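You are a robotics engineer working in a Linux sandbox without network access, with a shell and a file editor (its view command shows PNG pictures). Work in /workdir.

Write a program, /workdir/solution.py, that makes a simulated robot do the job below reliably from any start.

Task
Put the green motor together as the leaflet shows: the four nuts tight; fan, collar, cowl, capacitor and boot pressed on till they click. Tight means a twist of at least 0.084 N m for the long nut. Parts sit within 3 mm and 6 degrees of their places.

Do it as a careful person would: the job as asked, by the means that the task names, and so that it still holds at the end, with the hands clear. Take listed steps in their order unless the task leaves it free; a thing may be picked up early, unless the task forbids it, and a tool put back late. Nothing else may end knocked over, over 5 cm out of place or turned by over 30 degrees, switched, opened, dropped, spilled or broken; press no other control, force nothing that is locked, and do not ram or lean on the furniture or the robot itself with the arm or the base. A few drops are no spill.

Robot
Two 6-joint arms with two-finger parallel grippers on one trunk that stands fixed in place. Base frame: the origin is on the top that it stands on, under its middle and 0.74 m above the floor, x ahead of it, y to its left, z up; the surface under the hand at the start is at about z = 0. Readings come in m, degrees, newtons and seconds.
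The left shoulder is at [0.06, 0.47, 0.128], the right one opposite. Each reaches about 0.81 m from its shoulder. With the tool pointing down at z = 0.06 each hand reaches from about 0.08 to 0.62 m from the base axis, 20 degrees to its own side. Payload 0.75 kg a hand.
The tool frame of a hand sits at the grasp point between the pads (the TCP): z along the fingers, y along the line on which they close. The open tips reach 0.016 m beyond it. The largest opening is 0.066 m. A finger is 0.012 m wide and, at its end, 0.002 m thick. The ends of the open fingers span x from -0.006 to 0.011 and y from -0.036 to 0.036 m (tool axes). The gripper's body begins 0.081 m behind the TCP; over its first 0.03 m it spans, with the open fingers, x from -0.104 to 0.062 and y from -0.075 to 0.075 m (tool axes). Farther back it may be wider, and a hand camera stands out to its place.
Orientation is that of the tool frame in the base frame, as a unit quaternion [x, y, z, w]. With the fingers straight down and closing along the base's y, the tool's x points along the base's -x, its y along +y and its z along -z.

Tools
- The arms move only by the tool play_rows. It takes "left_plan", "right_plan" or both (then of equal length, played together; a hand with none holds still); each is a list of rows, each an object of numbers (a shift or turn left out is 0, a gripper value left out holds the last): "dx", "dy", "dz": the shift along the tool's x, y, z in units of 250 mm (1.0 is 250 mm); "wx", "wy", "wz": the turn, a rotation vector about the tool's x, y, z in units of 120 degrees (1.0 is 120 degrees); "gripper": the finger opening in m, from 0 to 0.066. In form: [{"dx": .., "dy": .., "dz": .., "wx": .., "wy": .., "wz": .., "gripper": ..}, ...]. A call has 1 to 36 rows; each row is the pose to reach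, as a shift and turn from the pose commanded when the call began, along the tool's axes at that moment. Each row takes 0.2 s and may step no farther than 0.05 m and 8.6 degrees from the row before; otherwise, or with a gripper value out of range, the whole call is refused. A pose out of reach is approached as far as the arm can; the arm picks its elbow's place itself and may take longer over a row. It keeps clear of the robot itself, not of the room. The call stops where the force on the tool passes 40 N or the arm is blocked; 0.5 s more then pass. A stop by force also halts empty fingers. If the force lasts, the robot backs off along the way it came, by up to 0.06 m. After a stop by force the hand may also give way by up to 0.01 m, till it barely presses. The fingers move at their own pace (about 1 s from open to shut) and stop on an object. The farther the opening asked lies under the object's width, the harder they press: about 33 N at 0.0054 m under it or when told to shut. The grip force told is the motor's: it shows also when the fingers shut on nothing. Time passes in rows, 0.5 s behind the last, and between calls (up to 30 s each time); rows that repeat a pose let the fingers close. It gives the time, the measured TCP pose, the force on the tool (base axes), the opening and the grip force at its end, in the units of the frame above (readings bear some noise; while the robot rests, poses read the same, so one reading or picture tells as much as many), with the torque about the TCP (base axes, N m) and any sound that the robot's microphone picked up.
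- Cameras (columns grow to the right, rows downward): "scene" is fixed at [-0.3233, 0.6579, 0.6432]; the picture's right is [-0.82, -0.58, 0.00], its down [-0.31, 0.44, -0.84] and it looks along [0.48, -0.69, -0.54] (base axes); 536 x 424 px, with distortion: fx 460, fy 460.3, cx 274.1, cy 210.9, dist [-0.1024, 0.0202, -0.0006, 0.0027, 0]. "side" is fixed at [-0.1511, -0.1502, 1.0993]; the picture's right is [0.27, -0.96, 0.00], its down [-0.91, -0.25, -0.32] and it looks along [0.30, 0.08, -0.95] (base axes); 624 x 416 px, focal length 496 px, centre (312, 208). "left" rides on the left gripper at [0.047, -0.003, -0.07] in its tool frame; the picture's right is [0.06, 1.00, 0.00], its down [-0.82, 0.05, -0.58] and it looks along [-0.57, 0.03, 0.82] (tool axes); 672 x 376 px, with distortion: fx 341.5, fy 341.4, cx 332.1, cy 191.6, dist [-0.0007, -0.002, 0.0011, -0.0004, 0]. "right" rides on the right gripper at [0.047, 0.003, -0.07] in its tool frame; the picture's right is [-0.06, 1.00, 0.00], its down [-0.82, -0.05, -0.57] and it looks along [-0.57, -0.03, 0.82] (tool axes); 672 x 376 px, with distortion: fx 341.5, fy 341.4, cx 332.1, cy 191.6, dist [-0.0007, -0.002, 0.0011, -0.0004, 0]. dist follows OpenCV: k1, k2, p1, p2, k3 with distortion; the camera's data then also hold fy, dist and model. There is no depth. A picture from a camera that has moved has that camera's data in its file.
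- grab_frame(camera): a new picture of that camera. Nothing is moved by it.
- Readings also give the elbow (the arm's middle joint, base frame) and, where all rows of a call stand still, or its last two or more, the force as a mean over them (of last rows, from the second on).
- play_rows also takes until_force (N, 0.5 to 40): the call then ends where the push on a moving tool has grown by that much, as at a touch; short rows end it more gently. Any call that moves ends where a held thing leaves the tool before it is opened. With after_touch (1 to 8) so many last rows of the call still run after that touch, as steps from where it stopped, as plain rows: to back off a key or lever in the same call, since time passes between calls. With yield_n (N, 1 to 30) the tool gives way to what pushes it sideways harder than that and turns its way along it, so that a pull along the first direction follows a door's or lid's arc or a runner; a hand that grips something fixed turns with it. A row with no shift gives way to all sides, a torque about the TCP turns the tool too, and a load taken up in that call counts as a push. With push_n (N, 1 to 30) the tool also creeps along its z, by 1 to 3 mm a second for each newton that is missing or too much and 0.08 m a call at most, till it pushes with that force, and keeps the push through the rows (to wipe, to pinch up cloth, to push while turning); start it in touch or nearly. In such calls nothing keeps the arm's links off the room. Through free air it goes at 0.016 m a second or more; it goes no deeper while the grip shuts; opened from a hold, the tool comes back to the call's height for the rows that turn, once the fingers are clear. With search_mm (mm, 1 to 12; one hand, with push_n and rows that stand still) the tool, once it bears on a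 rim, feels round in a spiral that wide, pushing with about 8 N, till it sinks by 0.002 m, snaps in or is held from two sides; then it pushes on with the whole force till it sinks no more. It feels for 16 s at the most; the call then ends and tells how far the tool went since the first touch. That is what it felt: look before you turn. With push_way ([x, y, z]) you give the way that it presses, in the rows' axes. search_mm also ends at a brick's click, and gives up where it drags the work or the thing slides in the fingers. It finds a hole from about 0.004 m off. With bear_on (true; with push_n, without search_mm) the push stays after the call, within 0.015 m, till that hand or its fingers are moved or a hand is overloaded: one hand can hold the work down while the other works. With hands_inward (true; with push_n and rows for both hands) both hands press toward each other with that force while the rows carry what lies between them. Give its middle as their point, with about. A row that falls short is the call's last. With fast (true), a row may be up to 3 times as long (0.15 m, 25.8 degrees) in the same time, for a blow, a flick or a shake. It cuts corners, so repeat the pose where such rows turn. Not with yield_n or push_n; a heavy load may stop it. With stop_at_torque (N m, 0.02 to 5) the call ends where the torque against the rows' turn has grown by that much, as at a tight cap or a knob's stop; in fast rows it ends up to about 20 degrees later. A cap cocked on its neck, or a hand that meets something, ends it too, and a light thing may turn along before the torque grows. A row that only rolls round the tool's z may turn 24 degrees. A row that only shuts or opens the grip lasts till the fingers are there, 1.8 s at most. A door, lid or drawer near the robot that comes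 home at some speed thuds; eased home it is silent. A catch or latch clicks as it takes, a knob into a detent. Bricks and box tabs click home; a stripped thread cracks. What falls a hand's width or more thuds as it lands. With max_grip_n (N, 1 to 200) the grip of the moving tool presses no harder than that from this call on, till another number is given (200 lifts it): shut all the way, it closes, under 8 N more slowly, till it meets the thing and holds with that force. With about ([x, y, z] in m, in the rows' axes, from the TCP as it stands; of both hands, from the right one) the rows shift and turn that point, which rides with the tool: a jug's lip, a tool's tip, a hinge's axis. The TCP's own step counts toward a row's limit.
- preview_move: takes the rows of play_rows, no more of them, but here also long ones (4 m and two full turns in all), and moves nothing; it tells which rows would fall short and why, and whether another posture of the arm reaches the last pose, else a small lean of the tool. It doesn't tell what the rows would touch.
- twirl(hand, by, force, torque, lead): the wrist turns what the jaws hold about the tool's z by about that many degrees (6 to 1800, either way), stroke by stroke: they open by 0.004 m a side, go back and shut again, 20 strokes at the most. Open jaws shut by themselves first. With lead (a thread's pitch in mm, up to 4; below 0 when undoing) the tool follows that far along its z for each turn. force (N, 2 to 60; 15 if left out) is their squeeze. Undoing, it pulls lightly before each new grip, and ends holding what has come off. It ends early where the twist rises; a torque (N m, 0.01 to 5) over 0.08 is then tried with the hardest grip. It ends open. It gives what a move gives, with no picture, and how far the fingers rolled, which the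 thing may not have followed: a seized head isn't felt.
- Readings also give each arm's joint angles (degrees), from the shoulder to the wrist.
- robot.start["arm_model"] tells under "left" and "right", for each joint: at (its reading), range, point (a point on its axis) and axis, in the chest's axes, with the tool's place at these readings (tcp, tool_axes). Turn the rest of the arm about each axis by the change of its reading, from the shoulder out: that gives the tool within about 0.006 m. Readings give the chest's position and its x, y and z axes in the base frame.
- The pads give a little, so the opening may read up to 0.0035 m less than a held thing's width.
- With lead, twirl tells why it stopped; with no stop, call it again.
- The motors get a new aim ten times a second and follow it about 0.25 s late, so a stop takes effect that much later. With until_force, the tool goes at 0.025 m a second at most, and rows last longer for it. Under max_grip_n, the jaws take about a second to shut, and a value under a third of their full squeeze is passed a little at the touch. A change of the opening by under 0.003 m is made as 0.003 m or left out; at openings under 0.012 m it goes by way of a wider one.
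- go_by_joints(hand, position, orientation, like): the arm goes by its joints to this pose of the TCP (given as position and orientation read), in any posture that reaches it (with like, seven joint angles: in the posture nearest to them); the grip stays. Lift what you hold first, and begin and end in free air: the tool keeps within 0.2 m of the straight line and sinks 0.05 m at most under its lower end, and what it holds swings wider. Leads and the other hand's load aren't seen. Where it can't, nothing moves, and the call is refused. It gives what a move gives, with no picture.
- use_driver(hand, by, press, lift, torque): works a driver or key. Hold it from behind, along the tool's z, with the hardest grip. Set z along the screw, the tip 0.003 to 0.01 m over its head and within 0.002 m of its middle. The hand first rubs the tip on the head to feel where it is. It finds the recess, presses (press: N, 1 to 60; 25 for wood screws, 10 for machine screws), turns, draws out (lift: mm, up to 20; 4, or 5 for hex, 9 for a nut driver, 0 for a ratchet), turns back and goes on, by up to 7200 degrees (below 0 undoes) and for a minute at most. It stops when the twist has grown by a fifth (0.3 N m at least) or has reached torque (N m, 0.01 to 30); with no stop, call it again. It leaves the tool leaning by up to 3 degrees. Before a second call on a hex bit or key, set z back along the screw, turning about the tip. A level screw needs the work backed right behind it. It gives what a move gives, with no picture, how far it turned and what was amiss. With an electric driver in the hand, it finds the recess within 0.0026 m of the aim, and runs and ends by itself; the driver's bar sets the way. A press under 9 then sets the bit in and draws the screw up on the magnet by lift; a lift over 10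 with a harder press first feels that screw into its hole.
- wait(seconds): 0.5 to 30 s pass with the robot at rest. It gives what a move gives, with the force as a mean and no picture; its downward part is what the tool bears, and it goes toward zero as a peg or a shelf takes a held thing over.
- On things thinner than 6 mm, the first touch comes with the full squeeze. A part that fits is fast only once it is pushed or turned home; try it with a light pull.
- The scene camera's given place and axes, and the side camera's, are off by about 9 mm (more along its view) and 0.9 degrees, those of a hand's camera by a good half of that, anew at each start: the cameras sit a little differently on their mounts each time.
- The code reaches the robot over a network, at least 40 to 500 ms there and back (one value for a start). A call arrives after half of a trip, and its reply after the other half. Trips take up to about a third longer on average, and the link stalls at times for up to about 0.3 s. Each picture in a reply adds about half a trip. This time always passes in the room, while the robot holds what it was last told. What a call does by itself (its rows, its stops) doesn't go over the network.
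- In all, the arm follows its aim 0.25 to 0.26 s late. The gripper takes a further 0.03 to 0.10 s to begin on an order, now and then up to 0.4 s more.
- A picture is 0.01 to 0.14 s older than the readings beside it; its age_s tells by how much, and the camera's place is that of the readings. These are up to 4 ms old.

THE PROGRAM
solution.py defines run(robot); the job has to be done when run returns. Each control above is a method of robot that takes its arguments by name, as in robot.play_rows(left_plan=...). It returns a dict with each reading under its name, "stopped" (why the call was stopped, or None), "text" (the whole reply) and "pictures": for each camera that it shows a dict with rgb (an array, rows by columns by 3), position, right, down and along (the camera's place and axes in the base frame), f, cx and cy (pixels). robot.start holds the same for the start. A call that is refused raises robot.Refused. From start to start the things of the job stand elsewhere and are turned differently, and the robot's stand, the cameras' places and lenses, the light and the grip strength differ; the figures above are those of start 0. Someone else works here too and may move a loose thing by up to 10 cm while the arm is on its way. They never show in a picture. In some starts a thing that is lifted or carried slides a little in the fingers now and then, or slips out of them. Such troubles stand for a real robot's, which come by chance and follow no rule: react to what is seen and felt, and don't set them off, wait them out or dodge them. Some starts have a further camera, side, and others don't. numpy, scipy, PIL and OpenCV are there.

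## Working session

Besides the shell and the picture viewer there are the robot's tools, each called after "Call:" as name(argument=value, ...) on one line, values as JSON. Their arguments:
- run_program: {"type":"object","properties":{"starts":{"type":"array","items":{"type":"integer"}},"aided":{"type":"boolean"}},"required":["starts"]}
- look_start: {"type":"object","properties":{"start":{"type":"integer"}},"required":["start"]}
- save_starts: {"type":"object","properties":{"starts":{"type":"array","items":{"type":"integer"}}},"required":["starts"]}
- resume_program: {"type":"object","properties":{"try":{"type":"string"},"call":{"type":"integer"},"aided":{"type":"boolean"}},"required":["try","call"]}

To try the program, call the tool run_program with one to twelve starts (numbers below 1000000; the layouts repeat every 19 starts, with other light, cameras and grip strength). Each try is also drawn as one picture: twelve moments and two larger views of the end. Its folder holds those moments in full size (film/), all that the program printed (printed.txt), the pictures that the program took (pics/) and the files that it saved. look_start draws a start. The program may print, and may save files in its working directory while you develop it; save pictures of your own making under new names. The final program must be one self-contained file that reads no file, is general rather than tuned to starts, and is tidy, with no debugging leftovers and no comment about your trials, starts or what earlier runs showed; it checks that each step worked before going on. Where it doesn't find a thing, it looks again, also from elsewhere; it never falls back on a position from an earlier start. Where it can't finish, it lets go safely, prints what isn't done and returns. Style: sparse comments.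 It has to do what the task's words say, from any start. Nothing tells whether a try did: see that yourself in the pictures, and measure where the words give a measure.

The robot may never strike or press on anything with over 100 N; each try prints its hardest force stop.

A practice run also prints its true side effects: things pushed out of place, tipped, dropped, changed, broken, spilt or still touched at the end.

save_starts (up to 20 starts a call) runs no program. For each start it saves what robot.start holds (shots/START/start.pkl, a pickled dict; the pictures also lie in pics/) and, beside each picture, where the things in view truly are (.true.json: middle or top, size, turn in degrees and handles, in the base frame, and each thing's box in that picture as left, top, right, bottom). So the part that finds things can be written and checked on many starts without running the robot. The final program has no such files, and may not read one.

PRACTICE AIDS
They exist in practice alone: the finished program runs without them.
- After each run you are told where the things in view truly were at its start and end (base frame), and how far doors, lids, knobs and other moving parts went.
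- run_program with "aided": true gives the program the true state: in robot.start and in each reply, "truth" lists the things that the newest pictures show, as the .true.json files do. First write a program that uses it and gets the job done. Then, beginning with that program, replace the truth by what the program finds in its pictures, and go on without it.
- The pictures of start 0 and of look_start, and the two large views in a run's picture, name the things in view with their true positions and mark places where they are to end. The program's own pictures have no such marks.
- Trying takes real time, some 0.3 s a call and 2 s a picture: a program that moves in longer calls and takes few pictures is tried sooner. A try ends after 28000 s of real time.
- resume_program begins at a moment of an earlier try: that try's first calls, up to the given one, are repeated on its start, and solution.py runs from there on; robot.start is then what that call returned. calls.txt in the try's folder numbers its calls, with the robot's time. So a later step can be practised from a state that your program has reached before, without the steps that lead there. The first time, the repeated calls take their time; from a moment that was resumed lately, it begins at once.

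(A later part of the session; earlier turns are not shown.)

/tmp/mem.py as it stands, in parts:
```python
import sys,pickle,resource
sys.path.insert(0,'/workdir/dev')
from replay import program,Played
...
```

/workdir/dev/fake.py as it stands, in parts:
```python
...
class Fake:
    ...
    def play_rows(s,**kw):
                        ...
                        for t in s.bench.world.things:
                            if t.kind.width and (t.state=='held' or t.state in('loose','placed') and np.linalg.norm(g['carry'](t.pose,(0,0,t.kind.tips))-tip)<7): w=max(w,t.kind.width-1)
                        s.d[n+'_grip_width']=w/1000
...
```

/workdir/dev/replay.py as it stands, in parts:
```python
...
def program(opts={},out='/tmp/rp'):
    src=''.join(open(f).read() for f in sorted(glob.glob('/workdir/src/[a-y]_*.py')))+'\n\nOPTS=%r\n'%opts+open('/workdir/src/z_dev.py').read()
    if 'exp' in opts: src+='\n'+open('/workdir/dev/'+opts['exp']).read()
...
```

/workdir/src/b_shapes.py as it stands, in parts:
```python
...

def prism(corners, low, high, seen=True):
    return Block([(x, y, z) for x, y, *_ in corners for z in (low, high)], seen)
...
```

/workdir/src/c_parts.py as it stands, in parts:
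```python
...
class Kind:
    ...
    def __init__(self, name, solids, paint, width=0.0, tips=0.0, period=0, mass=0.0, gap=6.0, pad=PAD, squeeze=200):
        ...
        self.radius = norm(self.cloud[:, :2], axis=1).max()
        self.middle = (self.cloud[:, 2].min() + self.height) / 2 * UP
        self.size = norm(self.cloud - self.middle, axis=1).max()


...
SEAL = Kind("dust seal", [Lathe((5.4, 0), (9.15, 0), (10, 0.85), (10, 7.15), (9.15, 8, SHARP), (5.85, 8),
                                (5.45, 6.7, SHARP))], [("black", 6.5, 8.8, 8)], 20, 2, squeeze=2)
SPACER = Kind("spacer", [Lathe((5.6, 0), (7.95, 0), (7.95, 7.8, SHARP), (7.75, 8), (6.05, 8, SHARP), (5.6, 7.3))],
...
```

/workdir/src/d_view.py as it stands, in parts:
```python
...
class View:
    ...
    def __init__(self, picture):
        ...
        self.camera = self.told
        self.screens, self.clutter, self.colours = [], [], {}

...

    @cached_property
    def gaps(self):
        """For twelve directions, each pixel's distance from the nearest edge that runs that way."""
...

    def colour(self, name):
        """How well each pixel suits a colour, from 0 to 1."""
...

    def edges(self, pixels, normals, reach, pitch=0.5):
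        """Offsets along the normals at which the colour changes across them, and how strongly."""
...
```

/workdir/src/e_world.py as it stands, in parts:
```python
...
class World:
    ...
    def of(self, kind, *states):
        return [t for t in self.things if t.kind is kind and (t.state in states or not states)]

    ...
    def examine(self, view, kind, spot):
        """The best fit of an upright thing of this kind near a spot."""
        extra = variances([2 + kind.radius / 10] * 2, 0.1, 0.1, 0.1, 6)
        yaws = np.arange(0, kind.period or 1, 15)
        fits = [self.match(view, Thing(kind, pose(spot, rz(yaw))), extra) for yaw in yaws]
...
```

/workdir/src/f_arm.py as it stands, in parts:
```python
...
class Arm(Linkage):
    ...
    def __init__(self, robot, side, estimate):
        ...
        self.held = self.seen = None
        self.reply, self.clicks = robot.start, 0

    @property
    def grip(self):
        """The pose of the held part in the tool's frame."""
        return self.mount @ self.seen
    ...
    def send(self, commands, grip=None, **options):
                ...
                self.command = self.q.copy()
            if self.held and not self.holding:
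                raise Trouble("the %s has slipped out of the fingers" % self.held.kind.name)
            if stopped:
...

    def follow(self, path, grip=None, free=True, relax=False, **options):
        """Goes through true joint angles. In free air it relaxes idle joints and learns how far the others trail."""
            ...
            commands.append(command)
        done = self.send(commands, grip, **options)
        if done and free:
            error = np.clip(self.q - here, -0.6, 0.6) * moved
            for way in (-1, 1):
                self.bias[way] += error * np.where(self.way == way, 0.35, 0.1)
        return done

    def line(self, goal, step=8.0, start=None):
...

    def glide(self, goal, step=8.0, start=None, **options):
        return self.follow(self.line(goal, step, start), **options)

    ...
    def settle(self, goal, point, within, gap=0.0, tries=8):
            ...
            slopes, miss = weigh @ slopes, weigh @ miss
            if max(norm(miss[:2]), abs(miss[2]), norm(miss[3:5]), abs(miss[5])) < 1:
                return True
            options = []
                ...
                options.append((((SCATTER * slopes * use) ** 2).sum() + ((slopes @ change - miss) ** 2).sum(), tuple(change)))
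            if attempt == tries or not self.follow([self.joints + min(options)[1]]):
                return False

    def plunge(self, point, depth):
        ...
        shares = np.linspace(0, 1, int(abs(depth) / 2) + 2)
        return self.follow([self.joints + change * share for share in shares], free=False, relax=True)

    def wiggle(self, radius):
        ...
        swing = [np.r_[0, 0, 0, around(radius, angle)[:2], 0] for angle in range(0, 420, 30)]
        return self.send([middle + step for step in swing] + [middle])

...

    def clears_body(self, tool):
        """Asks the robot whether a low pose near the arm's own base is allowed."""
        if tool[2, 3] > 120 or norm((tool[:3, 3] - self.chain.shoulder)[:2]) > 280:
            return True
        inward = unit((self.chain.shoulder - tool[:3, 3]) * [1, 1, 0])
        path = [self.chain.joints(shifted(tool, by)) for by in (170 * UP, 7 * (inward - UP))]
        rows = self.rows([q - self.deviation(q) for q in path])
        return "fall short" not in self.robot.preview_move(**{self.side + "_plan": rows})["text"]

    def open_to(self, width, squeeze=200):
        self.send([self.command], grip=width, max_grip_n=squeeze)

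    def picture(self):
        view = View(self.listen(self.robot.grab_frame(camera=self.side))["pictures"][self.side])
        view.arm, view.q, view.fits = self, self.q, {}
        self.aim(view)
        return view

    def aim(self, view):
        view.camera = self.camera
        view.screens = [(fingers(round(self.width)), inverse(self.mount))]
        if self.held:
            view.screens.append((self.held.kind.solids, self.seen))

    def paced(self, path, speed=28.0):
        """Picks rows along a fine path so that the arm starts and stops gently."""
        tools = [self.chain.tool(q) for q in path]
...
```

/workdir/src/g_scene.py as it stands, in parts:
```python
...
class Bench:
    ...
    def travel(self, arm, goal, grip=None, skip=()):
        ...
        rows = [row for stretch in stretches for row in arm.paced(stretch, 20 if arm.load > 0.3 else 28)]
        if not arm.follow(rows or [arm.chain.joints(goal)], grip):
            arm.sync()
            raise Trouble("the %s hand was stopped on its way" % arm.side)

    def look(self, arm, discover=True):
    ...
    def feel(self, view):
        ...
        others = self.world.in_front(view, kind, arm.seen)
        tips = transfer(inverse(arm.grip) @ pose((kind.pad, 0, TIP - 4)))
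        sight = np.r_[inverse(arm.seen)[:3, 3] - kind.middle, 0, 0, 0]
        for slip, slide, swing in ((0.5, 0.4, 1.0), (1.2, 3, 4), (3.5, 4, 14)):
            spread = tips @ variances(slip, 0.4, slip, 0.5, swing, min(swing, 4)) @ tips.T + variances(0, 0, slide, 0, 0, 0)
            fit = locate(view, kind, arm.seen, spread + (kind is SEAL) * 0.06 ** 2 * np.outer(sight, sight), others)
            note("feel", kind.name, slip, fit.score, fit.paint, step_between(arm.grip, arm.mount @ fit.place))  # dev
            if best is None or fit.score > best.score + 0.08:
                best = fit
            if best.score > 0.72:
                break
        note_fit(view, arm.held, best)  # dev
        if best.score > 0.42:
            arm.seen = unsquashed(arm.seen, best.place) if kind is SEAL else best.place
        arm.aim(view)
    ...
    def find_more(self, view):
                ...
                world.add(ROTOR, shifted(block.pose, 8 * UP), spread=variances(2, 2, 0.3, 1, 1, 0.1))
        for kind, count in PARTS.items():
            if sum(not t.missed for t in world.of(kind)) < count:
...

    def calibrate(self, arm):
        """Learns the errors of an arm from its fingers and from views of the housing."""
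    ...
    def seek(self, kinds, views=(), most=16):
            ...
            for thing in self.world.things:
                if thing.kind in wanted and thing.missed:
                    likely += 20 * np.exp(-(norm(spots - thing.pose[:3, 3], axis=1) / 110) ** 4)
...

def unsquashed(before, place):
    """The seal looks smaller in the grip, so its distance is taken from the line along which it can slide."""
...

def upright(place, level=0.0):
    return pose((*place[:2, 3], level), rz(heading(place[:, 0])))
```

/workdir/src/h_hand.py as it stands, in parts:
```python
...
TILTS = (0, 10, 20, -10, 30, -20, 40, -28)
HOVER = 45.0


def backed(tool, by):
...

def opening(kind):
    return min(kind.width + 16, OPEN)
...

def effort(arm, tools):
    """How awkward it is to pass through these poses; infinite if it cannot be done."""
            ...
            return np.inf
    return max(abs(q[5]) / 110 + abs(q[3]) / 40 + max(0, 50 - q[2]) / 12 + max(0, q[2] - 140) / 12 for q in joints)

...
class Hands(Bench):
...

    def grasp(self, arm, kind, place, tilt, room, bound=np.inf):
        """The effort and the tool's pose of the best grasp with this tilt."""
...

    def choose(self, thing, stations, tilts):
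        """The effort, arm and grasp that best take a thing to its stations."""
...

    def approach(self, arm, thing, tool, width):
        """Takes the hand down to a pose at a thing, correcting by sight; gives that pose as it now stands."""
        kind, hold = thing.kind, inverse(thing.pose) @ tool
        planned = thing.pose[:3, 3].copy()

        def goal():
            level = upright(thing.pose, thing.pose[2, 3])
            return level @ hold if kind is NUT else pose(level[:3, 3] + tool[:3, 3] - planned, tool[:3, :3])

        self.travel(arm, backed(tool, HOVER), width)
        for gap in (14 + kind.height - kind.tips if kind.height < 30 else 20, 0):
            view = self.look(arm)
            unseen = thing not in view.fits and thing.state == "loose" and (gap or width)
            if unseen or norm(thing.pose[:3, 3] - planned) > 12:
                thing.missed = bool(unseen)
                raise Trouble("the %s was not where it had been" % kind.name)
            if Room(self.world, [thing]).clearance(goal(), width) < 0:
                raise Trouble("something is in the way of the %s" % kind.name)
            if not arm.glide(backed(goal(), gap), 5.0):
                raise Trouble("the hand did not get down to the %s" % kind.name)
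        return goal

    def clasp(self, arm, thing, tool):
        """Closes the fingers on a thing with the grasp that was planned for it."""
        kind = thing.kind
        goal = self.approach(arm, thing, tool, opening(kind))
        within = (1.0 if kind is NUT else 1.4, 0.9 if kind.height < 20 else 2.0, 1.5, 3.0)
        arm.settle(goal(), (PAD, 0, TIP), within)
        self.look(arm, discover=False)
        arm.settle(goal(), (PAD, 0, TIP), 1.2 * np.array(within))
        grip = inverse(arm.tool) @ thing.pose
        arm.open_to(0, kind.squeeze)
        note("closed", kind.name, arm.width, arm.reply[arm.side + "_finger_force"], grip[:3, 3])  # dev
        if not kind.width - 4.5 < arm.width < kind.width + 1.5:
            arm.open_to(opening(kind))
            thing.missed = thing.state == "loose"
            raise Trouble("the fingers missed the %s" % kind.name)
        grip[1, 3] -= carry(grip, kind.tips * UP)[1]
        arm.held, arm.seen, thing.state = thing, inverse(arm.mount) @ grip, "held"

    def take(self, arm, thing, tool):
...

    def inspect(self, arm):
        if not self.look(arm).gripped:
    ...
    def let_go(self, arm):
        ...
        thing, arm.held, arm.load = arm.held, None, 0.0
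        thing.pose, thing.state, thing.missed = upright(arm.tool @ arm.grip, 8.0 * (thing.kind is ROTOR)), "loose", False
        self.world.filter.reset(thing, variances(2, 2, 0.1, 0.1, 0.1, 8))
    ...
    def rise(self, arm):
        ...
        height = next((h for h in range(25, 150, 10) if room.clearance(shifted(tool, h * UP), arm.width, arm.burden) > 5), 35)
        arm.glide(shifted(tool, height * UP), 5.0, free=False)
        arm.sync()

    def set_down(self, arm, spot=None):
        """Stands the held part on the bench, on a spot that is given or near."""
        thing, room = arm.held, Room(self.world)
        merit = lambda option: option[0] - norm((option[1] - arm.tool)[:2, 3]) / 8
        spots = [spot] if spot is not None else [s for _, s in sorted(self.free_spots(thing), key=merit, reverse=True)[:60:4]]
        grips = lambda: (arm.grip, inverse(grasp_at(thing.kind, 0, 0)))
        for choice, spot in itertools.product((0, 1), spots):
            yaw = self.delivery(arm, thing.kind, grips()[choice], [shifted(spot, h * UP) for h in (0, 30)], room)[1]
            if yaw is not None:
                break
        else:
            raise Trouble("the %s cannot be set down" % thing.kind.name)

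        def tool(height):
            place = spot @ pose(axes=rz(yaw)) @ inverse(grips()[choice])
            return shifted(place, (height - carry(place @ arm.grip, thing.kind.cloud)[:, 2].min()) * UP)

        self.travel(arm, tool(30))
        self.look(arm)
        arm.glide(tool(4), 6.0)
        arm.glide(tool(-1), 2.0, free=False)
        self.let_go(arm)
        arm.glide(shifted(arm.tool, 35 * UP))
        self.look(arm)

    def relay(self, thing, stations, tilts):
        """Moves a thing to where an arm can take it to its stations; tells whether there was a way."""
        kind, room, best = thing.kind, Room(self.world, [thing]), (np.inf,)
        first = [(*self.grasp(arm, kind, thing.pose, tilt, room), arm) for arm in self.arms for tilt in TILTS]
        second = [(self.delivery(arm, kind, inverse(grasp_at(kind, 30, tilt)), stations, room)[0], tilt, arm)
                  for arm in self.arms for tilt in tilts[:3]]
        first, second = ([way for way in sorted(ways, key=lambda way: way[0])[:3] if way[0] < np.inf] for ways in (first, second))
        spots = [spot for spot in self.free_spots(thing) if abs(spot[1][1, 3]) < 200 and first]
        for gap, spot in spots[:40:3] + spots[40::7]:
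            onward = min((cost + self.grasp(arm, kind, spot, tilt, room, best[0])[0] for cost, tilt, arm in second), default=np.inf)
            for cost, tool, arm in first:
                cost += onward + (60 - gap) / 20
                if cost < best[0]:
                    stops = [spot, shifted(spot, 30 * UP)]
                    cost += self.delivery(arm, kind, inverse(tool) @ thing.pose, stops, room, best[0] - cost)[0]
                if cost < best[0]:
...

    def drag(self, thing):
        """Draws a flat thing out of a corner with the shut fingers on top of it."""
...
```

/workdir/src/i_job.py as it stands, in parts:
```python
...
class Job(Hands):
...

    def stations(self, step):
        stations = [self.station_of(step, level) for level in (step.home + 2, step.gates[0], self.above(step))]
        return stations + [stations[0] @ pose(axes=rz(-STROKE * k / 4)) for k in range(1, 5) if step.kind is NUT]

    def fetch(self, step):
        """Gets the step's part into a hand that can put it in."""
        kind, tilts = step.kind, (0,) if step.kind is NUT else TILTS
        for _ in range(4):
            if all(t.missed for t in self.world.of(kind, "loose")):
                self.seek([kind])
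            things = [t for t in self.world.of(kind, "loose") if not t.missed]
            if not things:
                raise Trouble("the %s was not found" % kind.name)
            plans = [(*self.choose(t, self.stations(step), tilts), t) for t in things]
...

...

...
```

View /workdir/v/a.png

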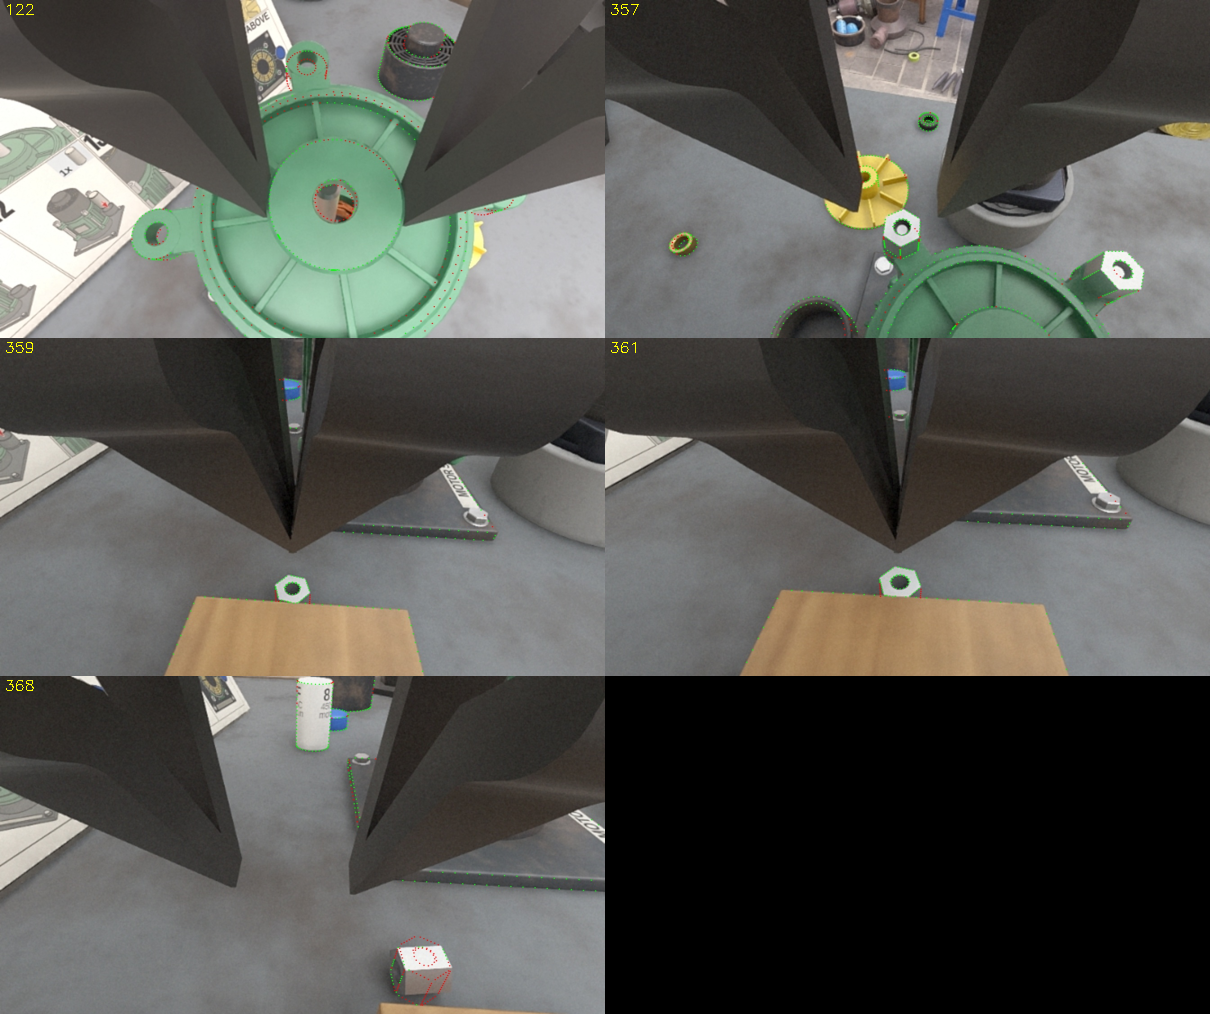

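```bash
cd /workdir; python dev/calls.py 017_start0 189 193 | cut -c1-230; python dev/calls.py 017_start0 381 385| cut -c1-230; python dev/calls.py 016_start0 312 316| cut -c1-230; python - <<'EOF'
import re,glob,numpy as np
for d in ['016_start0','017_start0']+sorted(x.split('/')[-1] for x in glob.glob('/workdir/runs/01[58]*')):
    best={}
    for l in open(f'/workdir/runs/{d}/log.txt'):
        m=re.match(r'\[(\d+) \d+s\] feel ([a-z ]+) ([\d.]+) ([\d.]+) ([\d.]+) \[(.*)\]',l)
        if m and m.group(2)!='dust seal':
            n=int(m.group(1)); s=float(m.group(4)); v=np.array(m.group(6).split(),float)
            if n not in best or s>best[n][1]+0.08: best[n]=(m.group(2),s,v)
    o=[f'{n}:{k} {s} {v.round(0).astype(int).tolist()}' for n,(k,s,v) in best.items() if np.abs(v[:3]).max()>2 or np.abs(v[3:]).max()>4]
    if best: print(d,len(best),o)
EOF
grep -h closed runs/018*/log.txt | awk '{print $4,$5,$6}' | sort | uniq -c | head -40
```

```text
189 play r 1 rows last [0. 0. 0. 0. 0. 0.] g0.0 -> p[ -74.  -136.8   17.1] q[110.1   9.  123.1   5.1  39.2 -10.9] F[-0.5 -0.5  5.2] w14.8 
190 play r 6 rows last [-13.    1.2 -43.6   0.1  -1.7   0.1] gNone -> p[ -74.7 -135.8   50.8] q[110.2   5.  120.4   4.5  46.  -10.2] F[-0.1  0.5 -2.2] w14.8 
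191 grab r 
192 play r 23 rows last [ -33.1 -246.  -161.5    6.8   -0.1   38.5] gNone -> p[  19.3 -138.1  213.4] q[ 95.1 -10.4 104.9   3.4  76.7  -5.4] F[ 0.2 -2.5 -1.7] w0.0 stopped in row 16 (right hand): the held thing left the tool; the c
193 play r 1 rows last [0. 0. 0. 0. 0. 0.] g0.026 -> p[  19.3 -137.9  213.4] q[ 95.  -10.3 104.8   3.4  76.8  -5.4] F[0.2 1.1 0.1] w25.9 
381 play r 1 rows last [0. 0. 0. 0. 0. 0.] g0.0 -> p[ 232.1 -313.    72.6] q[ 40.3 -14.7 137.2   2.8  58.   -0.9] F[-0.7  0.9  3. ] w42.8 
382 play r 6 rows last [ -4.3   2.4 -42.1  -0.2  -1.4  -0.4] gNone -> p[ 231.8 -312.9  107.4] q[ 40.2 -18.5 133.    2.8  66.   -1.1] F[ 0.   0.4 -3.3] w42.8 
383 grab r 
384 play r 23 rows last [-114.7  291.7 -139.7   -0.6    2.1  -39.6] gNone -> p[ 208.8 -174.2  275. ] q[61.7 -4.5 86.3  2.7 98.7 -0.3] F[-1.2 -3.1 -2.3] w0.0 stopped in row 16 (right hand): the held thing left the tool; the comm
385 play r 1 rows last [0. 0. 0. 0. 0. 0.] g0.054 -> p[ 209.  -174.   275.3] q[61.7 -4.5 86.2  2.7 98.7 -0.3] F[-0.4  0.4  0.8] w54.4 
312 play r 1 rows last [0. 0. 0. 0. 0. 0.] g0.0 -> p[ 231.8 -312.6   73. ] q[ 40.5 -14.9 137.3   2.7  57.9  -1.5] F[ 1.6 -1.   5.7] w42.8 
313 play r 6 rows last [ -5.4   2.4 -43.5  -0.2  -1.8  -0.4] gNone -> p[ 231.5 -311.7  108.8] q[ 40.5 -18.8 133.    2.8  65.9  -1.4] F[ 0.9  0.3 -2.8] w42.8 
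314 grab r 
315 play r 21 rows last [-120.8  287.8 -137.8   -0.3    2.2  -40.8] gNone -> p[ 229.9 -311.7  228.1] q[ 40.6 -24.3 114.    2.8  89.9  -1.1] F[ 0.5  0.3 -1.7] w0.0 stopped in row 7 (right hand): the held thing left the tool; the co
316 play r 1 rows last [0. 0. 0. 0. 0. 0.] g0.053 -> p[ 230.  -311.7  228.3] q[ 40.6 -24.3 114.    2.8  90.   -1.1] F[ 0.2  1.  -0.9] w53.3 
016_start0 49 ['217:fan 0.78 [0, 0, -5, 0, 0, -1]', '380:cowl 0.57 [2, 1, 5, 1, -2, 0]', '445:boot 0.9 [0, 1, 4, 2, 0, 0]']
017_start0 38 []
015_start0 27 ['37:rotor 0.81 [-2, -1, 1, 0, 1, 0]']
015_start1 27 []
015_start2 27 ['77:slinger 0.67 [0, -2, 1, -1, 0, 0]']
015_start7 27 []
018_start0 56 ['65:slinger 0.93 [-1, 1, -3, 1, 1, 0]', '122:end shield 0.42 [5, -6, -7, -12, -11, 7]', '125:end shield 0.44 [5, -6, -7, -11, -11, 7]', '127:end shield 0.76 [0, 0, 3, -4, 0, 0]']
018_start11 41 []
018_start3 45 ['35:rotor 0.74 [2, -3, 0, -1, -1, 0]']
018_start6 79 ['43:rotor 0.84 [1, -2, 0, -1, 0, 0]']
      1 bearing 24.6 32.2
      1 bearing 24.6 33.2
      1 bearing 24.8 32.5
      1 bearing 24.8 32.8
      1 boot 35.2 5.7
      1 capacitor 28.4 33.2
      1 collar 15.8 32.9
      1 cowl 42.8 32.5
      1 dust seal 18.0
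      2 dust seal 18.2
      1 dust seal 18.4
      1 dust seal 18.6
      1 end shield 37.1
      1 end shield 37.2
      3 end shield 37.4
      1 fan 20.4 32.9
      1 nut 11.9 32.6
      2 nut 11.9 32.8
      2 nut 11.9 33.3
      1 nut 12.0 32.6
      2 nut 12.0 32.8
      1 nut 12.0 32.9
      1 nut 12.0 33.0
      1 nut 12.0 33.1
      1 nut 12.0 33.2
      1 nut 12.0 33.3
      1 nut 12.2 32.5
      1 nut 12.2 32.7
      2 nut 12.2 33.0
      1 nut 12.2 33.3
      1 nut 12.2 33.4
      1 nut 12.2 33.5
      1 rotor 9.4 33.2
      1 rotor 9.6 32.6
      1 rotor 9.6 32.8
      1 rotor 9.6 33.0
      1 slinger 28.0 32.7
      1 slinger 28.4 32.9
      1 slinger 28.4 33.0
      1 slinger 28.5 33.2
```

```bash
cd /workdir; cp -r src /tmp/src_018; cat > /tmp/e1.py <<'EOF'
import sys; sys.path.insert(0,'/workdir/dev')
from ed import sub, between
# ---- memory
sub('d_view.py','''    @cached_property
    def gaps(self):''','''    @property
    @lru_cache(1)
    def gaps(self):''')
between('d_view.py','    def colour(self, name):','    def edges(','''    @lru_cache(12)
    def colour(self, name):
        """How well each pixel suits a colour, from 0 to 1."""
        hue, saturation, brightness = self.tones
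        middle, width, (s0, s1), (b0, b1) = COLOURS[name]
        return ramp(np.abs(wrap(hue - middle)), width + 6, width) * ramp(saturation, s0, s1) * ramp(brightness, b0, b1)

''')
sub('d_view.py','self.screens, self.clutter, self.colours = [], [], {}','self.screens, self.clutter = [], []')
# ---- lying kinds
sub('b_shapes.py','def prism(','''class Turned:
    """A solid in another pose."""

    def __init__(self, solid, place):
        self.solid, self.place, self.back = solid, place, inverse(place)
        self.seen, self.hull = solid.seen, carry(place, solid.hull)

    def lines(self, eye, gap):
        points, tangents, outward = self.solid.lines(carry(self.back, eye), gap)
        return carry(self.place, points), tangents @ self.back[:3, :3], outward @ self.back[:3, :3]

    def hides(self, points, eye):
        return self.solid.hides(carry(self.back, points), carry(self.back, eye))

    def skin(self, gap):
        return carry(self.place, self.solid.skin(gap))


def prism(''')
sub('c_parts.py','''        self.middle = (self.cloud[:, 2].min() + self.height) / 2 * UP
        self.size = norm(self.cloud - self.middle, axis=1).max()
''','''        self.middle = (self.cloud.min(0) + self.cloud.max(0)) / 2
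        self.size = norm(self.cloud - self.middle, axis=1).max()
        self.base, self.lying, self.hold = self, None, 0.0


class Lying(Kind):
    """A part on its side, with its top toward x. centre and hold are heights on the upright part."""

    def __init__(self, base, colour, level, centre, hold=None, width=None, period=180):
        self.turned = pose((-centre, 0, level), ry(90))
        super().__init__(base.name, [Turned(solid, self.turned) for solid in base.solids],
                         [(colour, 0, 0.6 * min(level, centre), 1.9 * level)], width or base.width,
                         level - 1 - level / 8, period, base.mass, squeeze=base.squeeze)
        self.base, base.lying, self.hold = base, self, (hold or centre) - centre
''')
open('/workdir/src/c_parts.py','a').write('''LYING = (Lying(NUT, "steel", 6.65, 7.1, width=15), Lying(SLINGER, "white", 15, 3, period=360),
         Lying(BEARING, "steel", 13, 4), Lying(SEAL, "black", 10, 4), Lying(SPACER, "brass", 8, 4),
         Lying(COLLAR, "red", 8.5, 4.5), Lying(CAPACITOR, "white", 15, 28, 38, period=360),
         Lying(BOOT, "blue", 18, 7.5, period=360), Lying(ROTOR, "black", 22.5, 58, 122, period=360))
''')
sub('c_parts.py',', 20, 2, squeeze=2)',', 20, 2)')
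sub('e_world.py','if t.kind is kind and (t.state','if t.kind.base is kind.base and (t.state')
sub('e_world.py','''        extra = variances([2 + kind.radius / 10] * 2, 0.1, 0.1, 0.1, 6)
        yaws = np.arange(0, kind.period or 1, 15)''','''        extra = variances([2 + min(kind.radius, 80) / 10] * 2, 0.1, 0.1, 0.1, 6)
        yaws = np.arange(0, kind.period or 1, 15)''')
sub('e_world.py','The best fit of an upright thing of this kind near a spot.','The best fit of a thing of this kind that rests on the bench near a spot.')
between('g_scene.py','        for kind, count in PARTS.items():','    def calibrate(','''        for kind in [kind for kind in (ROTOR, *PARTS) if self.lacking(kind)]:
            stances = [kind] * (kind is not ROTOR) + [kind.lying] * bool(kind.lying and any(t.lost for t in world.of(kind)))
            found = [(fit, stance) for stance in stances for fit in world.discover(view, stance)]
            for fit, stance in sorted(found, key=lambda pair: -pair[0].score):
                self.enter(view, stance, fit)

    def enter(self, view, kind, fit):
        """Books a fit as a part that was missed or not yet known."""
        world, place = self.world, upright(view.camera @ fit.place)
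        taken = Room(world, [t for t in world.things if t.missed]).points
        if abs(place[1, 3]) > 440 or norm(taken[taken[:, 2] < 20, :2] - place[:2, 3], axis=1).min() < 0.3 * kind.width + 2:
            return
        gap = lambda thing: norm((thing.pose - place)[:2, 3])
        thing = min((t for t in world.of(kind) if t.missed), key=gap, default=None)
        if not (thing and gap(thing) < 20) and len(world.of(kind)) < PARTS.get(kind.base, 1):
            thing = world.add(kind, place)
        elif thing:
            thing.kind, thing.pose, thing.state, thing.missed = kind, place, "loose", False
            world.filter.reset(thing, STANDING)
        else:
            return
        note("found", kind.name, "lying" * (kind is not kind.base), place[:2, 3], round(fit.score, 2), round(fit.paint, 2))  # dev
        if world.accept(view, thing, fit):
            view.fits[thing] = fit

''')
sub('g_scene.py','any(t.lost for t in world.of(kind))','any(t.missed for t in world.of(kind))')
sub('g_scene.py','if thing.kind in wanted and thing.missed:','if thing.kind.base in wanted and thing.missed:')
# ---- feel
between('g_scene.py','        tips = transfer(inverse(arm.grip)','        note_fit(view, arm.held, best)','''        tips = transfer(inverse(arm.grip) @ pose((kind.pad, 0, TIP - 4)))
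        for k, (slip, slide, swing) in enumerate(((0.5, 0.4, 1), (1.2, 3, 4), (3.5, 4, 14), (2, 3, 8), (1, 1.5, 3))):
            spread = tips @ variances(slip, 0.4, slip, 0.5, swing, min(swing, 5)) @ tips.T + variances(0, 0, slide, 0, 0, 0)
            fit = locate(view, kind, best.place if k > 2 else arm.seen, spread, others)
            note("feel", kind.name, slip, fit.score, fit.paint, step_between(arm.grip, arm.mount @ fit.place))  # dev
            if best is None or fit.score > best.score + (0.08 if k < 3 else 0.04):
                best = fit
            if best.score > 0.72:
                break
''')
sub('g_scene.py','unsquashed(arm.seen, best.place) if kind is SEAL else best.place','best.place')
between('g_scene.py','def unsquashed(','def upright(','')
# ---- stops
sub('f_arm.py','''        self.reply, self.clicks = robot.start, 0
''','''        self.reply, self.clicks, self.slipped, self.failures = robot.start, 0, False, []
''')
between('f_arm.py','''    @property
    def holding''','''    @property
    def burden''','')
sub('f_arm.py','''            if self.held and not self.holding:
                raise''','''            if self.held and (self.width < self.held.kind.width - 5 or self.held.kind.base is SEAL and "left the tool" in str(stopped)):
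                self.slipped = True
                raise''')
sub('f_arm.py','''        done = self.send(commands, grip, **options)
        if done and free:''','''        if not self.send(commands, grip):
            self.sync()
            raise Trouble("the %s hand was stopped on its way" % self.side)
        if free:''')
sub('f_arm.py','''0.35, 0.1)
        return done
''','''0.35, 0.1)
''')
sub('f_arm.py','def follow(self, path, grip=None, free=True, relax=False, **options):','def follow(self, path, grip=None, free=True, relax=False):')
sub('f_arm.py','''    def glide(self, goal, step=8.0, start=None, **options):
        return self.follow(self.line(goal, step, start), **options)''','''    def glide(self, goal, step=8.0, start=None, free=True):
        self.follow(self.line(goal, step, start), free=free)''')
sub('f_arm.py','''            if max(norm(miss[:2]), abs(miss[2]), norm(miss[3:5]), abs(miss[5])) < 1:
                return True''','''            if attempt == tries or max(norm(miss[:2]), abs(miss[2]), norm(miss[3:5]), abs(miss[5])) < 1:
                return''')
sub('f_arm.py','''            if attempt == tries or not self.follow([self.joints + min(options)[1]]):
                return False''','''            self.follow([self.joints + min(options)[1]])''')
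sub('f_arm.py','return self.follow([self.joints + change * share','self.follow([self.joints + change * share')
sub('f_arm.py','return self.send([middle + step','self.send([middle + step')
between('f_arm.py','    def clears_body(','    def picture(','''    def clears_body(self, tool):
        """Asks the robot whether a low pose near the arm's own base or the mast is allowed."""
        place, shoulder = tool[:3, 3] * [1, 1, 0], self.chain.shoulder * [1, 1, 0]
        by_mast = norm(place) < 170 or place[0] < 40 and place[1] * shoulder[1] < 0
        if tool[2, 3] > 120 or not by_mast and norm(place - shoulder) > 280:
            return True
        inward = unit(-place if by_mast else shoulder - place)
        path = [self.chain.joints(shifted(tool, by)) for by in (170 * UP, 7 * (inward - UP))]
        rows = self.rows([q - self.deviation(q) for q in path])
        return "fall short" not in self.robot.preview_move(**{self.side + "_plan": rows})["text"]

    def open_to(self, width, squeeze=200):
        self.send([self.command], grip=width, max_grip_n=squeeze)

    def pinch(self, width):
        """Closes on a soft thing just so far that it is this wide."""
        aim = width - 0.4
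        for _ in range(6):
            self.open_to(aim)
            note("pinch", aim, self.width, self.reply[self.side + "_finger_force"])  # dev
            if abs(self.width - width) < 0.25:
                break
            aim += 0.7 * (width - self.width)
            self.open_to(width + 5)

''')
sub('g_scene.py','''        if not arm.follow(rows or [arm.chain.joints(goal)], grip):
            arm.sync()
            raise Trouble("the %s hand was stopped on its way" % arm.side)
''','''        arm.follow(rows or [arm.chain.joints(goal)], grip)
''')
# ---- hands
between('h_hand.py','def opening(','def effort(','''def openings(kind):
    """Openings with which to come down on a thing: a roomy one and one for tight corners."""
    return min(kind.width + 16, OPEN), kind.width + 7


def grasp_at(kind, yaw, tilt):
    """The tool's pose in the frame of a thing that it grasps."""
    axes = pointing(yaw, tilt)
    tips = kind.tips + 5.2 * abs(np.sin(np.radians(tilt))) * (kind.height < 20 and kind is kind.base)
    return pose((kind.hold, 0, tips) - axes @ (kind.pad, 0, TIP), axes)


''')
sub('h_hand.py','''    return max(abs(q[5]) / 110''','''    failed = sum(norm(tools[0] - other) < 25 and norm(step_between(tools[0], other)) < 25 for other in arm.failures)
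    return 4 * failed + max(abs(q[5]) / 110''')
between('h_hand.py','    def grasp(self','    def choose(','''    def grasp(self, arm, kind, place, tilt, room, bound=np.inf, yaws=None):
        """The effort and the tool's pose of the best grasp with this tilt."""
        yaws = yaws or (range(30, 390, 60) if kind is NUT else range(0, 360, 10 if kind is kind.base else 180))
        tools = {yaw: place @ grasp_at(kind, yaw, tilt) for yaw in yaws}
        options = {yaw: (tool, backed(tool, HOVER), shifted(tool, 35 * UP)) for yaw, tool in tools.items()}
        for extra, width in zip((0, 4), openings(kind)):
            cost, yaw = easiest(arm, options, room, width, bound - extra)
            if yaw is not None:
                break
        return cost + extra, tools.get(yaw)

    def upending(self, kind, place, room, bound=np.inf):
        """The effort, arm and grasp that best take a lying thing from its top end, with the hand tilted far."""
        best = (bound, None, None)
        for arm, tilt, end in itertools.product(self.arms, (44, 38, -35, -29), range(0, 360, kind.period)):
            extra = (44 - abs(tilt)) / 6
            cost, tool = self.grasp(arm, kind, place, tilt, room, best[0] - extra, [end + 180 * (tilt > 0)])
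            if tool is not None:
                best = cost + extra, arm, tool
        return best

    def delivery(self, arm, kind, grip, stations, room, bound=np.inf):
        """The effort and the part's turn with which it best passes through these poses."""
        yaws = range(0, 360, kind.period if kind is SHIELD or kind is not kind.base else 10)
        options = {yaw: [place @ pose(axes=rz(yaw)) @ inverse(grip) for place in stations] for yaw in yaws}
        return easiest(arm, options, room, kind.width + 9, bound)

''')
between('h_hand.py','    def approach(self','    def inspect(','''    def approach(self, arm, thing, tool, width):
        """Takes the hand down to a pose at a thing, correcting by sight; gives that pose as it now stands."""
        kind, hold = thing.kind, inverse(thing.pose) @ tool
        planned = thing.pose[:3, 3].copy()

        def goal():
            level = upright(thing.pose, thing.pose[2, 3])
            keyed = kind is NUT or kind is not kind.base
            return level @ hold if keyed else pose(level[:3, 3] + tool[:3, 3] - planned, tool[:3, :3])

        arm.failures.append(tool)
        self.travel(arm, backed(tool, HOVER), width and max(width, min(kind.width + 16, OPEN) * (thing.state == "loose")))
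        for gap in (14 + kind.height - kind.tips if kind.height < 30 else 20, 0):
            view = self.look(arm)
            unseen = thing not in view.fits and thing.state == "loose" and (gap or width)
            if unseen or thing.kind is not kind or norm(thing.pose[:3, 3] - planned) > 12:
                thing.missed = bool(unseen)
                raise Trouble("the %s was not where it had been" % kind.name)
            if Room(self.world, [thing]).clearance(goal(), width) < 0:
                raise Trouble("something is in the way of the %s" % kind.name)
            if not gap and arm.width > width + 3:
                arm.open_to(width)
                arm.glide(backed(goal(), 4 + kind.height - kind.tips if kind.height < 30 else 12), 5.0)
                arm.settle(backed(goal(), norm((goal() - arm.tool)[:3, 3])), (PAD, 0, TIP), (0.8, 1.5, 1.5, 3))
            arm.glide(backed(goal(), gap), 5.0)
        return goal

    def clasp(self, arm, thing, tool):
        """Closes the fingers on a thing with the grasp that was planned for it."""
        kind, (wide, narrow) = thing.kind, openings(thing.kind)
        width = wide if Room(self.world, [thing]).clearance(tool, wide) > 2 else narrow
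        goal = self.approach(arm, thing, tool, width)
        within = (1.0 if kind.base is NUT else 1.4, 0.9 if kind.height < 20 else 2.0, 1.5, 3.0)
        arm.settle(goal(), (PAD, 0, TIP), within)
        self.look(arm, discover=False)
        arm.settle(goal(), (PAD, 0, TIP), 1.2 * np.array(within))
        grip = inverse(arm.tool) @ thing.pose
        if kind.base is SEAL:
            arm.pinch(SEAL_HELD)
        else:
            arm.open_to(0, kind.squeeze)
        note("closed", kind.name, arm.width, arm.reply[arm.side + "_finger_force"], grip[:3, 3])  # dev
        if not kind.width - 4.5 < arm.width < kind.width + 2.5:
            arm.open_to(width)
            thing.missed = thing.state == "loose"
            raise Trouble("the fingers missed the %s" % kind.name)
        grip[1, 3] -= carry(grip, (kind.hold, 0, kind.tips))[1]
        arm.held, arm.seen, arm.slipped, thing.state = thing, inverse(arm.mount) @ grip, False, "held"
        arm.failures.pop()

    def take(self, arm, thing, tool):
        self.clasp(arm, thing, tool)
        arm.load = thing.kind.mass
        arm.glide(shifted(arm.tool, 35 * UP), 6.0, free=False)
        self.inspect(arm)

    def stand_up(self, thing):
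        """Gets a lying part upright again, after moving it to where there is room for that if need be."""
        kind = thing.kind
        _, arm, tool = self.upending(kind, thing.pose, Room(self.world, [thing]))
        if arm is None:
            if not self.relay(thing, lambda spot, room, bound: self.upending(kind, spot, room, bound)[0]):
                self.drag(thing)
            return
        note("stand up", kind.name, arm.side, _, 180 - lean_of(tool), arm.chain.joints(tool))  # dev
        self.take(arm, thing, tool)
        flipped = kind.period == 180 and arm.grip[2, 0] > 0
        thing.kind, arm.seen = kind.base, arm.seen @ pose(axes=rz(180 * flipped)) @ kind.turned
        self.set_down(arm)

''')
sub('h_hand.py','''        arm.glide(shifted(tool, height * UP), 5.0, free=False)
        arm.sync()''','''        with suppress(Trouble):
            arm.glide(shifted(tool, height * UP), 5.0, free=False)
            arm.sync()''')
between('h_hand.py','    def set_down(','    def drag(','''    def set_down(self, arm, spot=None):
        """Stands the held part on the bench, on a spot that is given or near, as level as the hand allows."""
        thing, room = arm.held, Room(self.world)
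        merit = lambda option: option[0] - norm((option[1] - arm.tool)[:2, 3]) / 8
        spots = [spot] * (spot is not None) + [s for _, s in sorted(self.free_spots(thing), key=merit, reverse=True)[:120:4]]

        def grip():
            axis = np.cross(arm.grip[:3, 2], -UP)
            return pose(arm.grip[:3, 3], turn(unit(axis) * min(lean, 180 - lean_of(arm.grip))) @ arm.grip[:3, :3])

        def tool(height):
            place = spot @ pose(axes=rz(yaw)) @ inverse(grip())
            return shifted(place, (height - carry(place @ arm.grip, thing.kind.cloud)[:, 2].min()) * UP)

        for lean, spot in itertools.product((0, 6, 12, 18, 25, 35, 90), spots):
            yaw = self.delivery(arm, thing.kind, grip(), [shifted(spot, h * UP) for h in (0, 30)], room)[1]
            if yaw is not None and room.route(arm, tool(30), arm.width):
                break
        else:
            raise Trouble("the %s cannot be set down" % thing.kind.name)
        note("set down", lean, spot[:2, 3], 180 - lean_of(tool(0)), arm.chain.joints(tool(0)))  # dev
        self.travel(arm, tool(30))
        self.look(arm)
        arm.glide(tool(4), 6.0)
        arm.glide(tool(-1), 2.0, free=False)
        self.let_go(arm)
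        arm.glide(shifted(backed(arm.tool, 25), 15 * UP))
        self.look(arm)

    def relay(self, thing, onward):
        """Moves a thing to a spot from which it can go on with least effort; tells whether there was a way."""
        kind, room, best = thing.kind, Room(self.world, [thing]), (np.inf,)
        ways = sorted(((*self.grasp(arm, kind, thing.pose, tilt, room), arm) for arm in self.arms for tilt in TILTS),
                      key=lambda way: way[0])
        ways = [way for way in ways[:3] if way[0] < np.inf]
        spots = [spot for spot in self.free_spots(thing) if abs(spot[1][1, 3]) < 200 and ways]
        yaws = [0] if kind is kind.base else range(0, kind.period, 60)
        for (gap, spot), yaw in itertools.product(spots[:40:3] + spots[40::7], yaws):
            spot = spot @ pose(axes=rz(yaw))
            bound = best[0] - ways[0][0] - (60 - gap) / 20
            further = onward(spot, room, bound)
            for cost, tool, arm in ways * bool(further < bound):
                cost += further + (60 - gap) / 20
                cost += self.delivery(arm, kind, inverse(tool) @ thing.pose, [spot, shifted(spot, 30 * UP)], room, best[0] - cost)[0]
                if cost < best[0]:
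                    best = cost, arm, tool, spot
        if best[0] < np.inf:
            note("relay", best[0], best[1].side, 180 - lean_of(best[2]), best[3][:2, 3])  # dev
            self.take(best[1], thing, best[2])
            self.set_down(best[1], best[3])
        return best[0] < np.inf

''')
sub('h_hand.py','HOVER = 45.0\n','HOVER = 45.0\nSEAL_HELD = 19.35\n')
sub('h_hand.py','''        thing.pose, thing.state, thing.missed = upright(arm.tool @ arm.grip, 8.0 * (thing.kind is ROTOR)), "loose", False''','''        thing.pose, thing.state, thing.missed = upright(arm.tool @ arm.grip, 8.0 * (thing.kind is ROTOR)), "loose", arm.slipped''')
# ---- job
between('i_job.py','    def stations(self','    def line_up(','''    def stations(self, step):
        stations = [self.station_of(step, level) for level in (step.home + 4, step.gates[0], self.above(step))]
        return stations + [stations[0] @ pose(axes=rz(-STROKE * k / 4)) for k in range(1, 5) if step.kind is NUT]

    def fetch(self, step):
        """Gets the step's part into a hand that can put it in."""
        kind, tilts = step.kind, (0,) if step.kind is NUT else TILTS

        def onward(spot, room, bound):
            return min((cost + self.grasp(arm, kind, spot, tilt, room, bound - cost)[0] for cost, tilt, arm in ways), default=np.inf)

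        for _ in range(6):
            if all(t.missed for t in self.world.of(kind, "loose")):
                self.seek([kind])
            things = sorted((t for t in self.world.of(kind, "loose") if not t.missed), key=lambda t: abs(t.pose[1, 3]))
            if not things:
                raise Trouble("the %s was not found" % kind.name)
            if things[0].kind is not kind:
                self.stand_up(things[0])
                continue
            things = [t for t in things if t.kind is kind]
            cost, arm, tool, thing = min(((*self.choose(t, self.stations(step), tilts), t) for t in things), key=lambda plan: plan[0])
            if cost < np.inf:
                note("plan", kind.name, arm.side, cost, thing.pose[:3, 3], "tilt", 180 - lean_of(tool), arm.chain.joints(tool))  # dev
                self.take(arm, thing, tool)
                return arm
            room = Room(self.world)
            ways = sorted(((self.delivery(arm, kind, inverse(grasp_at(kind, 30, tilt)), self.stations(step), room)[0], tilt, arm)
                           for arm in self.arms for tilt in tilts[:3]), key=lambda way: way[0])[:3]
            ways = [way for way in ways if way[0] < np.inf]
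            if not any(self.relay(thing, onward) for thing in things):
                self.drag(things[0])
        raise Trouble("the %s is out of reach" % kind.name)

    def vantage(self, arm, step, tool):
        """A pose with a free straight way to this one, from which the held part does not hide where it is to go."""
        room, level = Room(self.world), min(step.gates[0] + 30 * (step.kind is ROTOR), SHAFT_TOP)
        level = SHAFT_TOP if step.kind in (SHIELD, COWL) else level
        mouth = carry(self.station_of(step, level), around({"stud": 3, "cup": 17, "capacitor": 15}.get(step.guide, 5), range(0, 360, 30)))
        ahead, best = unit(-tool[:3, 0] * [1, 1, 0]), (-1, tool)
        for offsets in (range(0, 22, 7), range(-10, -81, -10)):
            for by in offsets:
                moved = shifted(tool, by * ahead)
                if arm.reach(moved) is None or room.clearance(moved, arm.width, arm.burden) < 5:
                    break
                seen = carry(inverse(moved @ arm.mount), mouth)
                shown = (~screened([(fingers(round(arm.width)), inverse(arm.mount)), (arm.held.kind.solids, arm.seen)], seen)
                         & (np.abs(seen[:, 1] / seen[:, 2]) < 0.5)).mean() - abs(by) / 250
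                if shown > best[0]:
                    best = shown, moved
        return best[1]

''')
sub('i_job.py','''            if thing and not arm.holding and norm(''','''            if thing and arm.slipped and norm(''')
sub('i_job.py','''            elif thing and not arm.holding:
                self.let_go(arm)
                thing.missed = True
''','''            elif thing and arm.slipped:
                self.let_go(arm)
''')
sub('i_job.py','''        arm.open_to(fork)
        arm.plunge(tip, 8 + self.level(thing.pose) - step.rest)
''','''        arm.open_to(fork)
        arm.failures.pop()
        if self.level(thing.pose) > step.rest + 4:
            arm.glide(shifted(goal(), (step.rest - self.level(thing.pose)) * UP), 2.5, start=goal(), free=False)
        arm.plunge(tip, self.level(arm.tool) - TIP - kind.height - step.rest + 3)
''')
sub('i_job.py','''                    trial = world.match(view, thing, variances(0, 0, 2, 1, 1, 5))
''','''                    cocked = level > step.gates[0] - 8
                    trial = world.match(view, thing, variances(cocked, cocked, 2, [1 + 10 * cocked] * 2, 5))
''')
sub('i_job.py','''self.book(step, *((self.level(place), heading(place[:, 0])) if better else booked))''','''self.book(step, *((self.level(place) + lean_of(place) // 6, heading(place[:, 0])) if better else booked))''')
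sub('/workdir/dev/fake.py',"w=max(w,t.kind.width-1)","w=max(w,t.kind.width-0.7)")
sub('z_dev.py',"if isinstance(o, Kind): return o.name","if isinstance(o, Kind): return o.name + '~' * (o is not o.base)")
sub('z_dev.py',"return next(v for v in globals().values() if isinstance(v, Kind) and v.name == k)","v = next(v for v in globals().values() if isinstance(v, Kind) and v.name == k.rstrip('~'))\n        return v.lying if k[-1] == '~' else v")
EOF
python /tmp/e1.py; export OMP_NUM_THREADS=1 OPENBLAS_NUM_THREADS=1; (timeout 300 python dev/fake.py 0 11 &  timeout 300 python dev/fake.py 6 3; wait); python /tmp/mem.py
```

```text
The motor is put together.
0 calls 491 sim 581 cpu 22 roto:L10/0.4 slin:L20/3.7 bear:L20/5.3 end:L0/2.8 nut:L0/3.9 nut:L0/4.9 RELAY nut:L0/3.7 RELAY nut:R0/3.7 dust:R30/5.6 spac:R10/3.0 fan:R20/2.8 coll:R20/6.3 cowl:R0/0.5 capa:R10/1.0 boot:R0/3.6
The motor is put together.
6 calls 383 sim 560 cpu 28 roto:L10/0.9 slin:L30/9.0 bear:L20/5.9 end:L10/3.5 nut:L0/3.7 nut:L0/4.8 nut:L0/3.9 RELAY nut:R0/3.8 dust:R0/3.1 spac:R0/3.1 fan:R0/1.9 coll:R0/3.0 cowl:R0/0.8 capa:R20/2.2 boot:R0/3.7
The motor is put together.
11 calls 453 sim 576 cpu 21 roto:L10/0.4 slin:L0/3.2 bear:L10/3.0 end:L10/2.6 nut:L0/3.7 nut:L0/4.4 nut:L0/8.8 RELAY nut:R0/4.2 dust:R20/7.1 spac:R0/3.2 fan:R30/3.5 coll:R0/2.9 cowl:R0/0.6 capa:R10/0.9 boot:R10/2.8
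The motor is put together.
3 calls 453 sim 577 cpu 24 roto:L10/0.9 slin:L30/4.4 bear:L30/6.9 end:L10/2.4 nut:L0/3.7 nut:L0/4.8 nut:L0/4.8 RELAY nut:R0/4.1 dust:R0/3.1 spac:R10/4.3 fan:R20/3.1 coll:R0/3.7 cowl:R10/0.6 capa:R20/2.1 boot:R10/5.2
loaded 83
after survey 285
```

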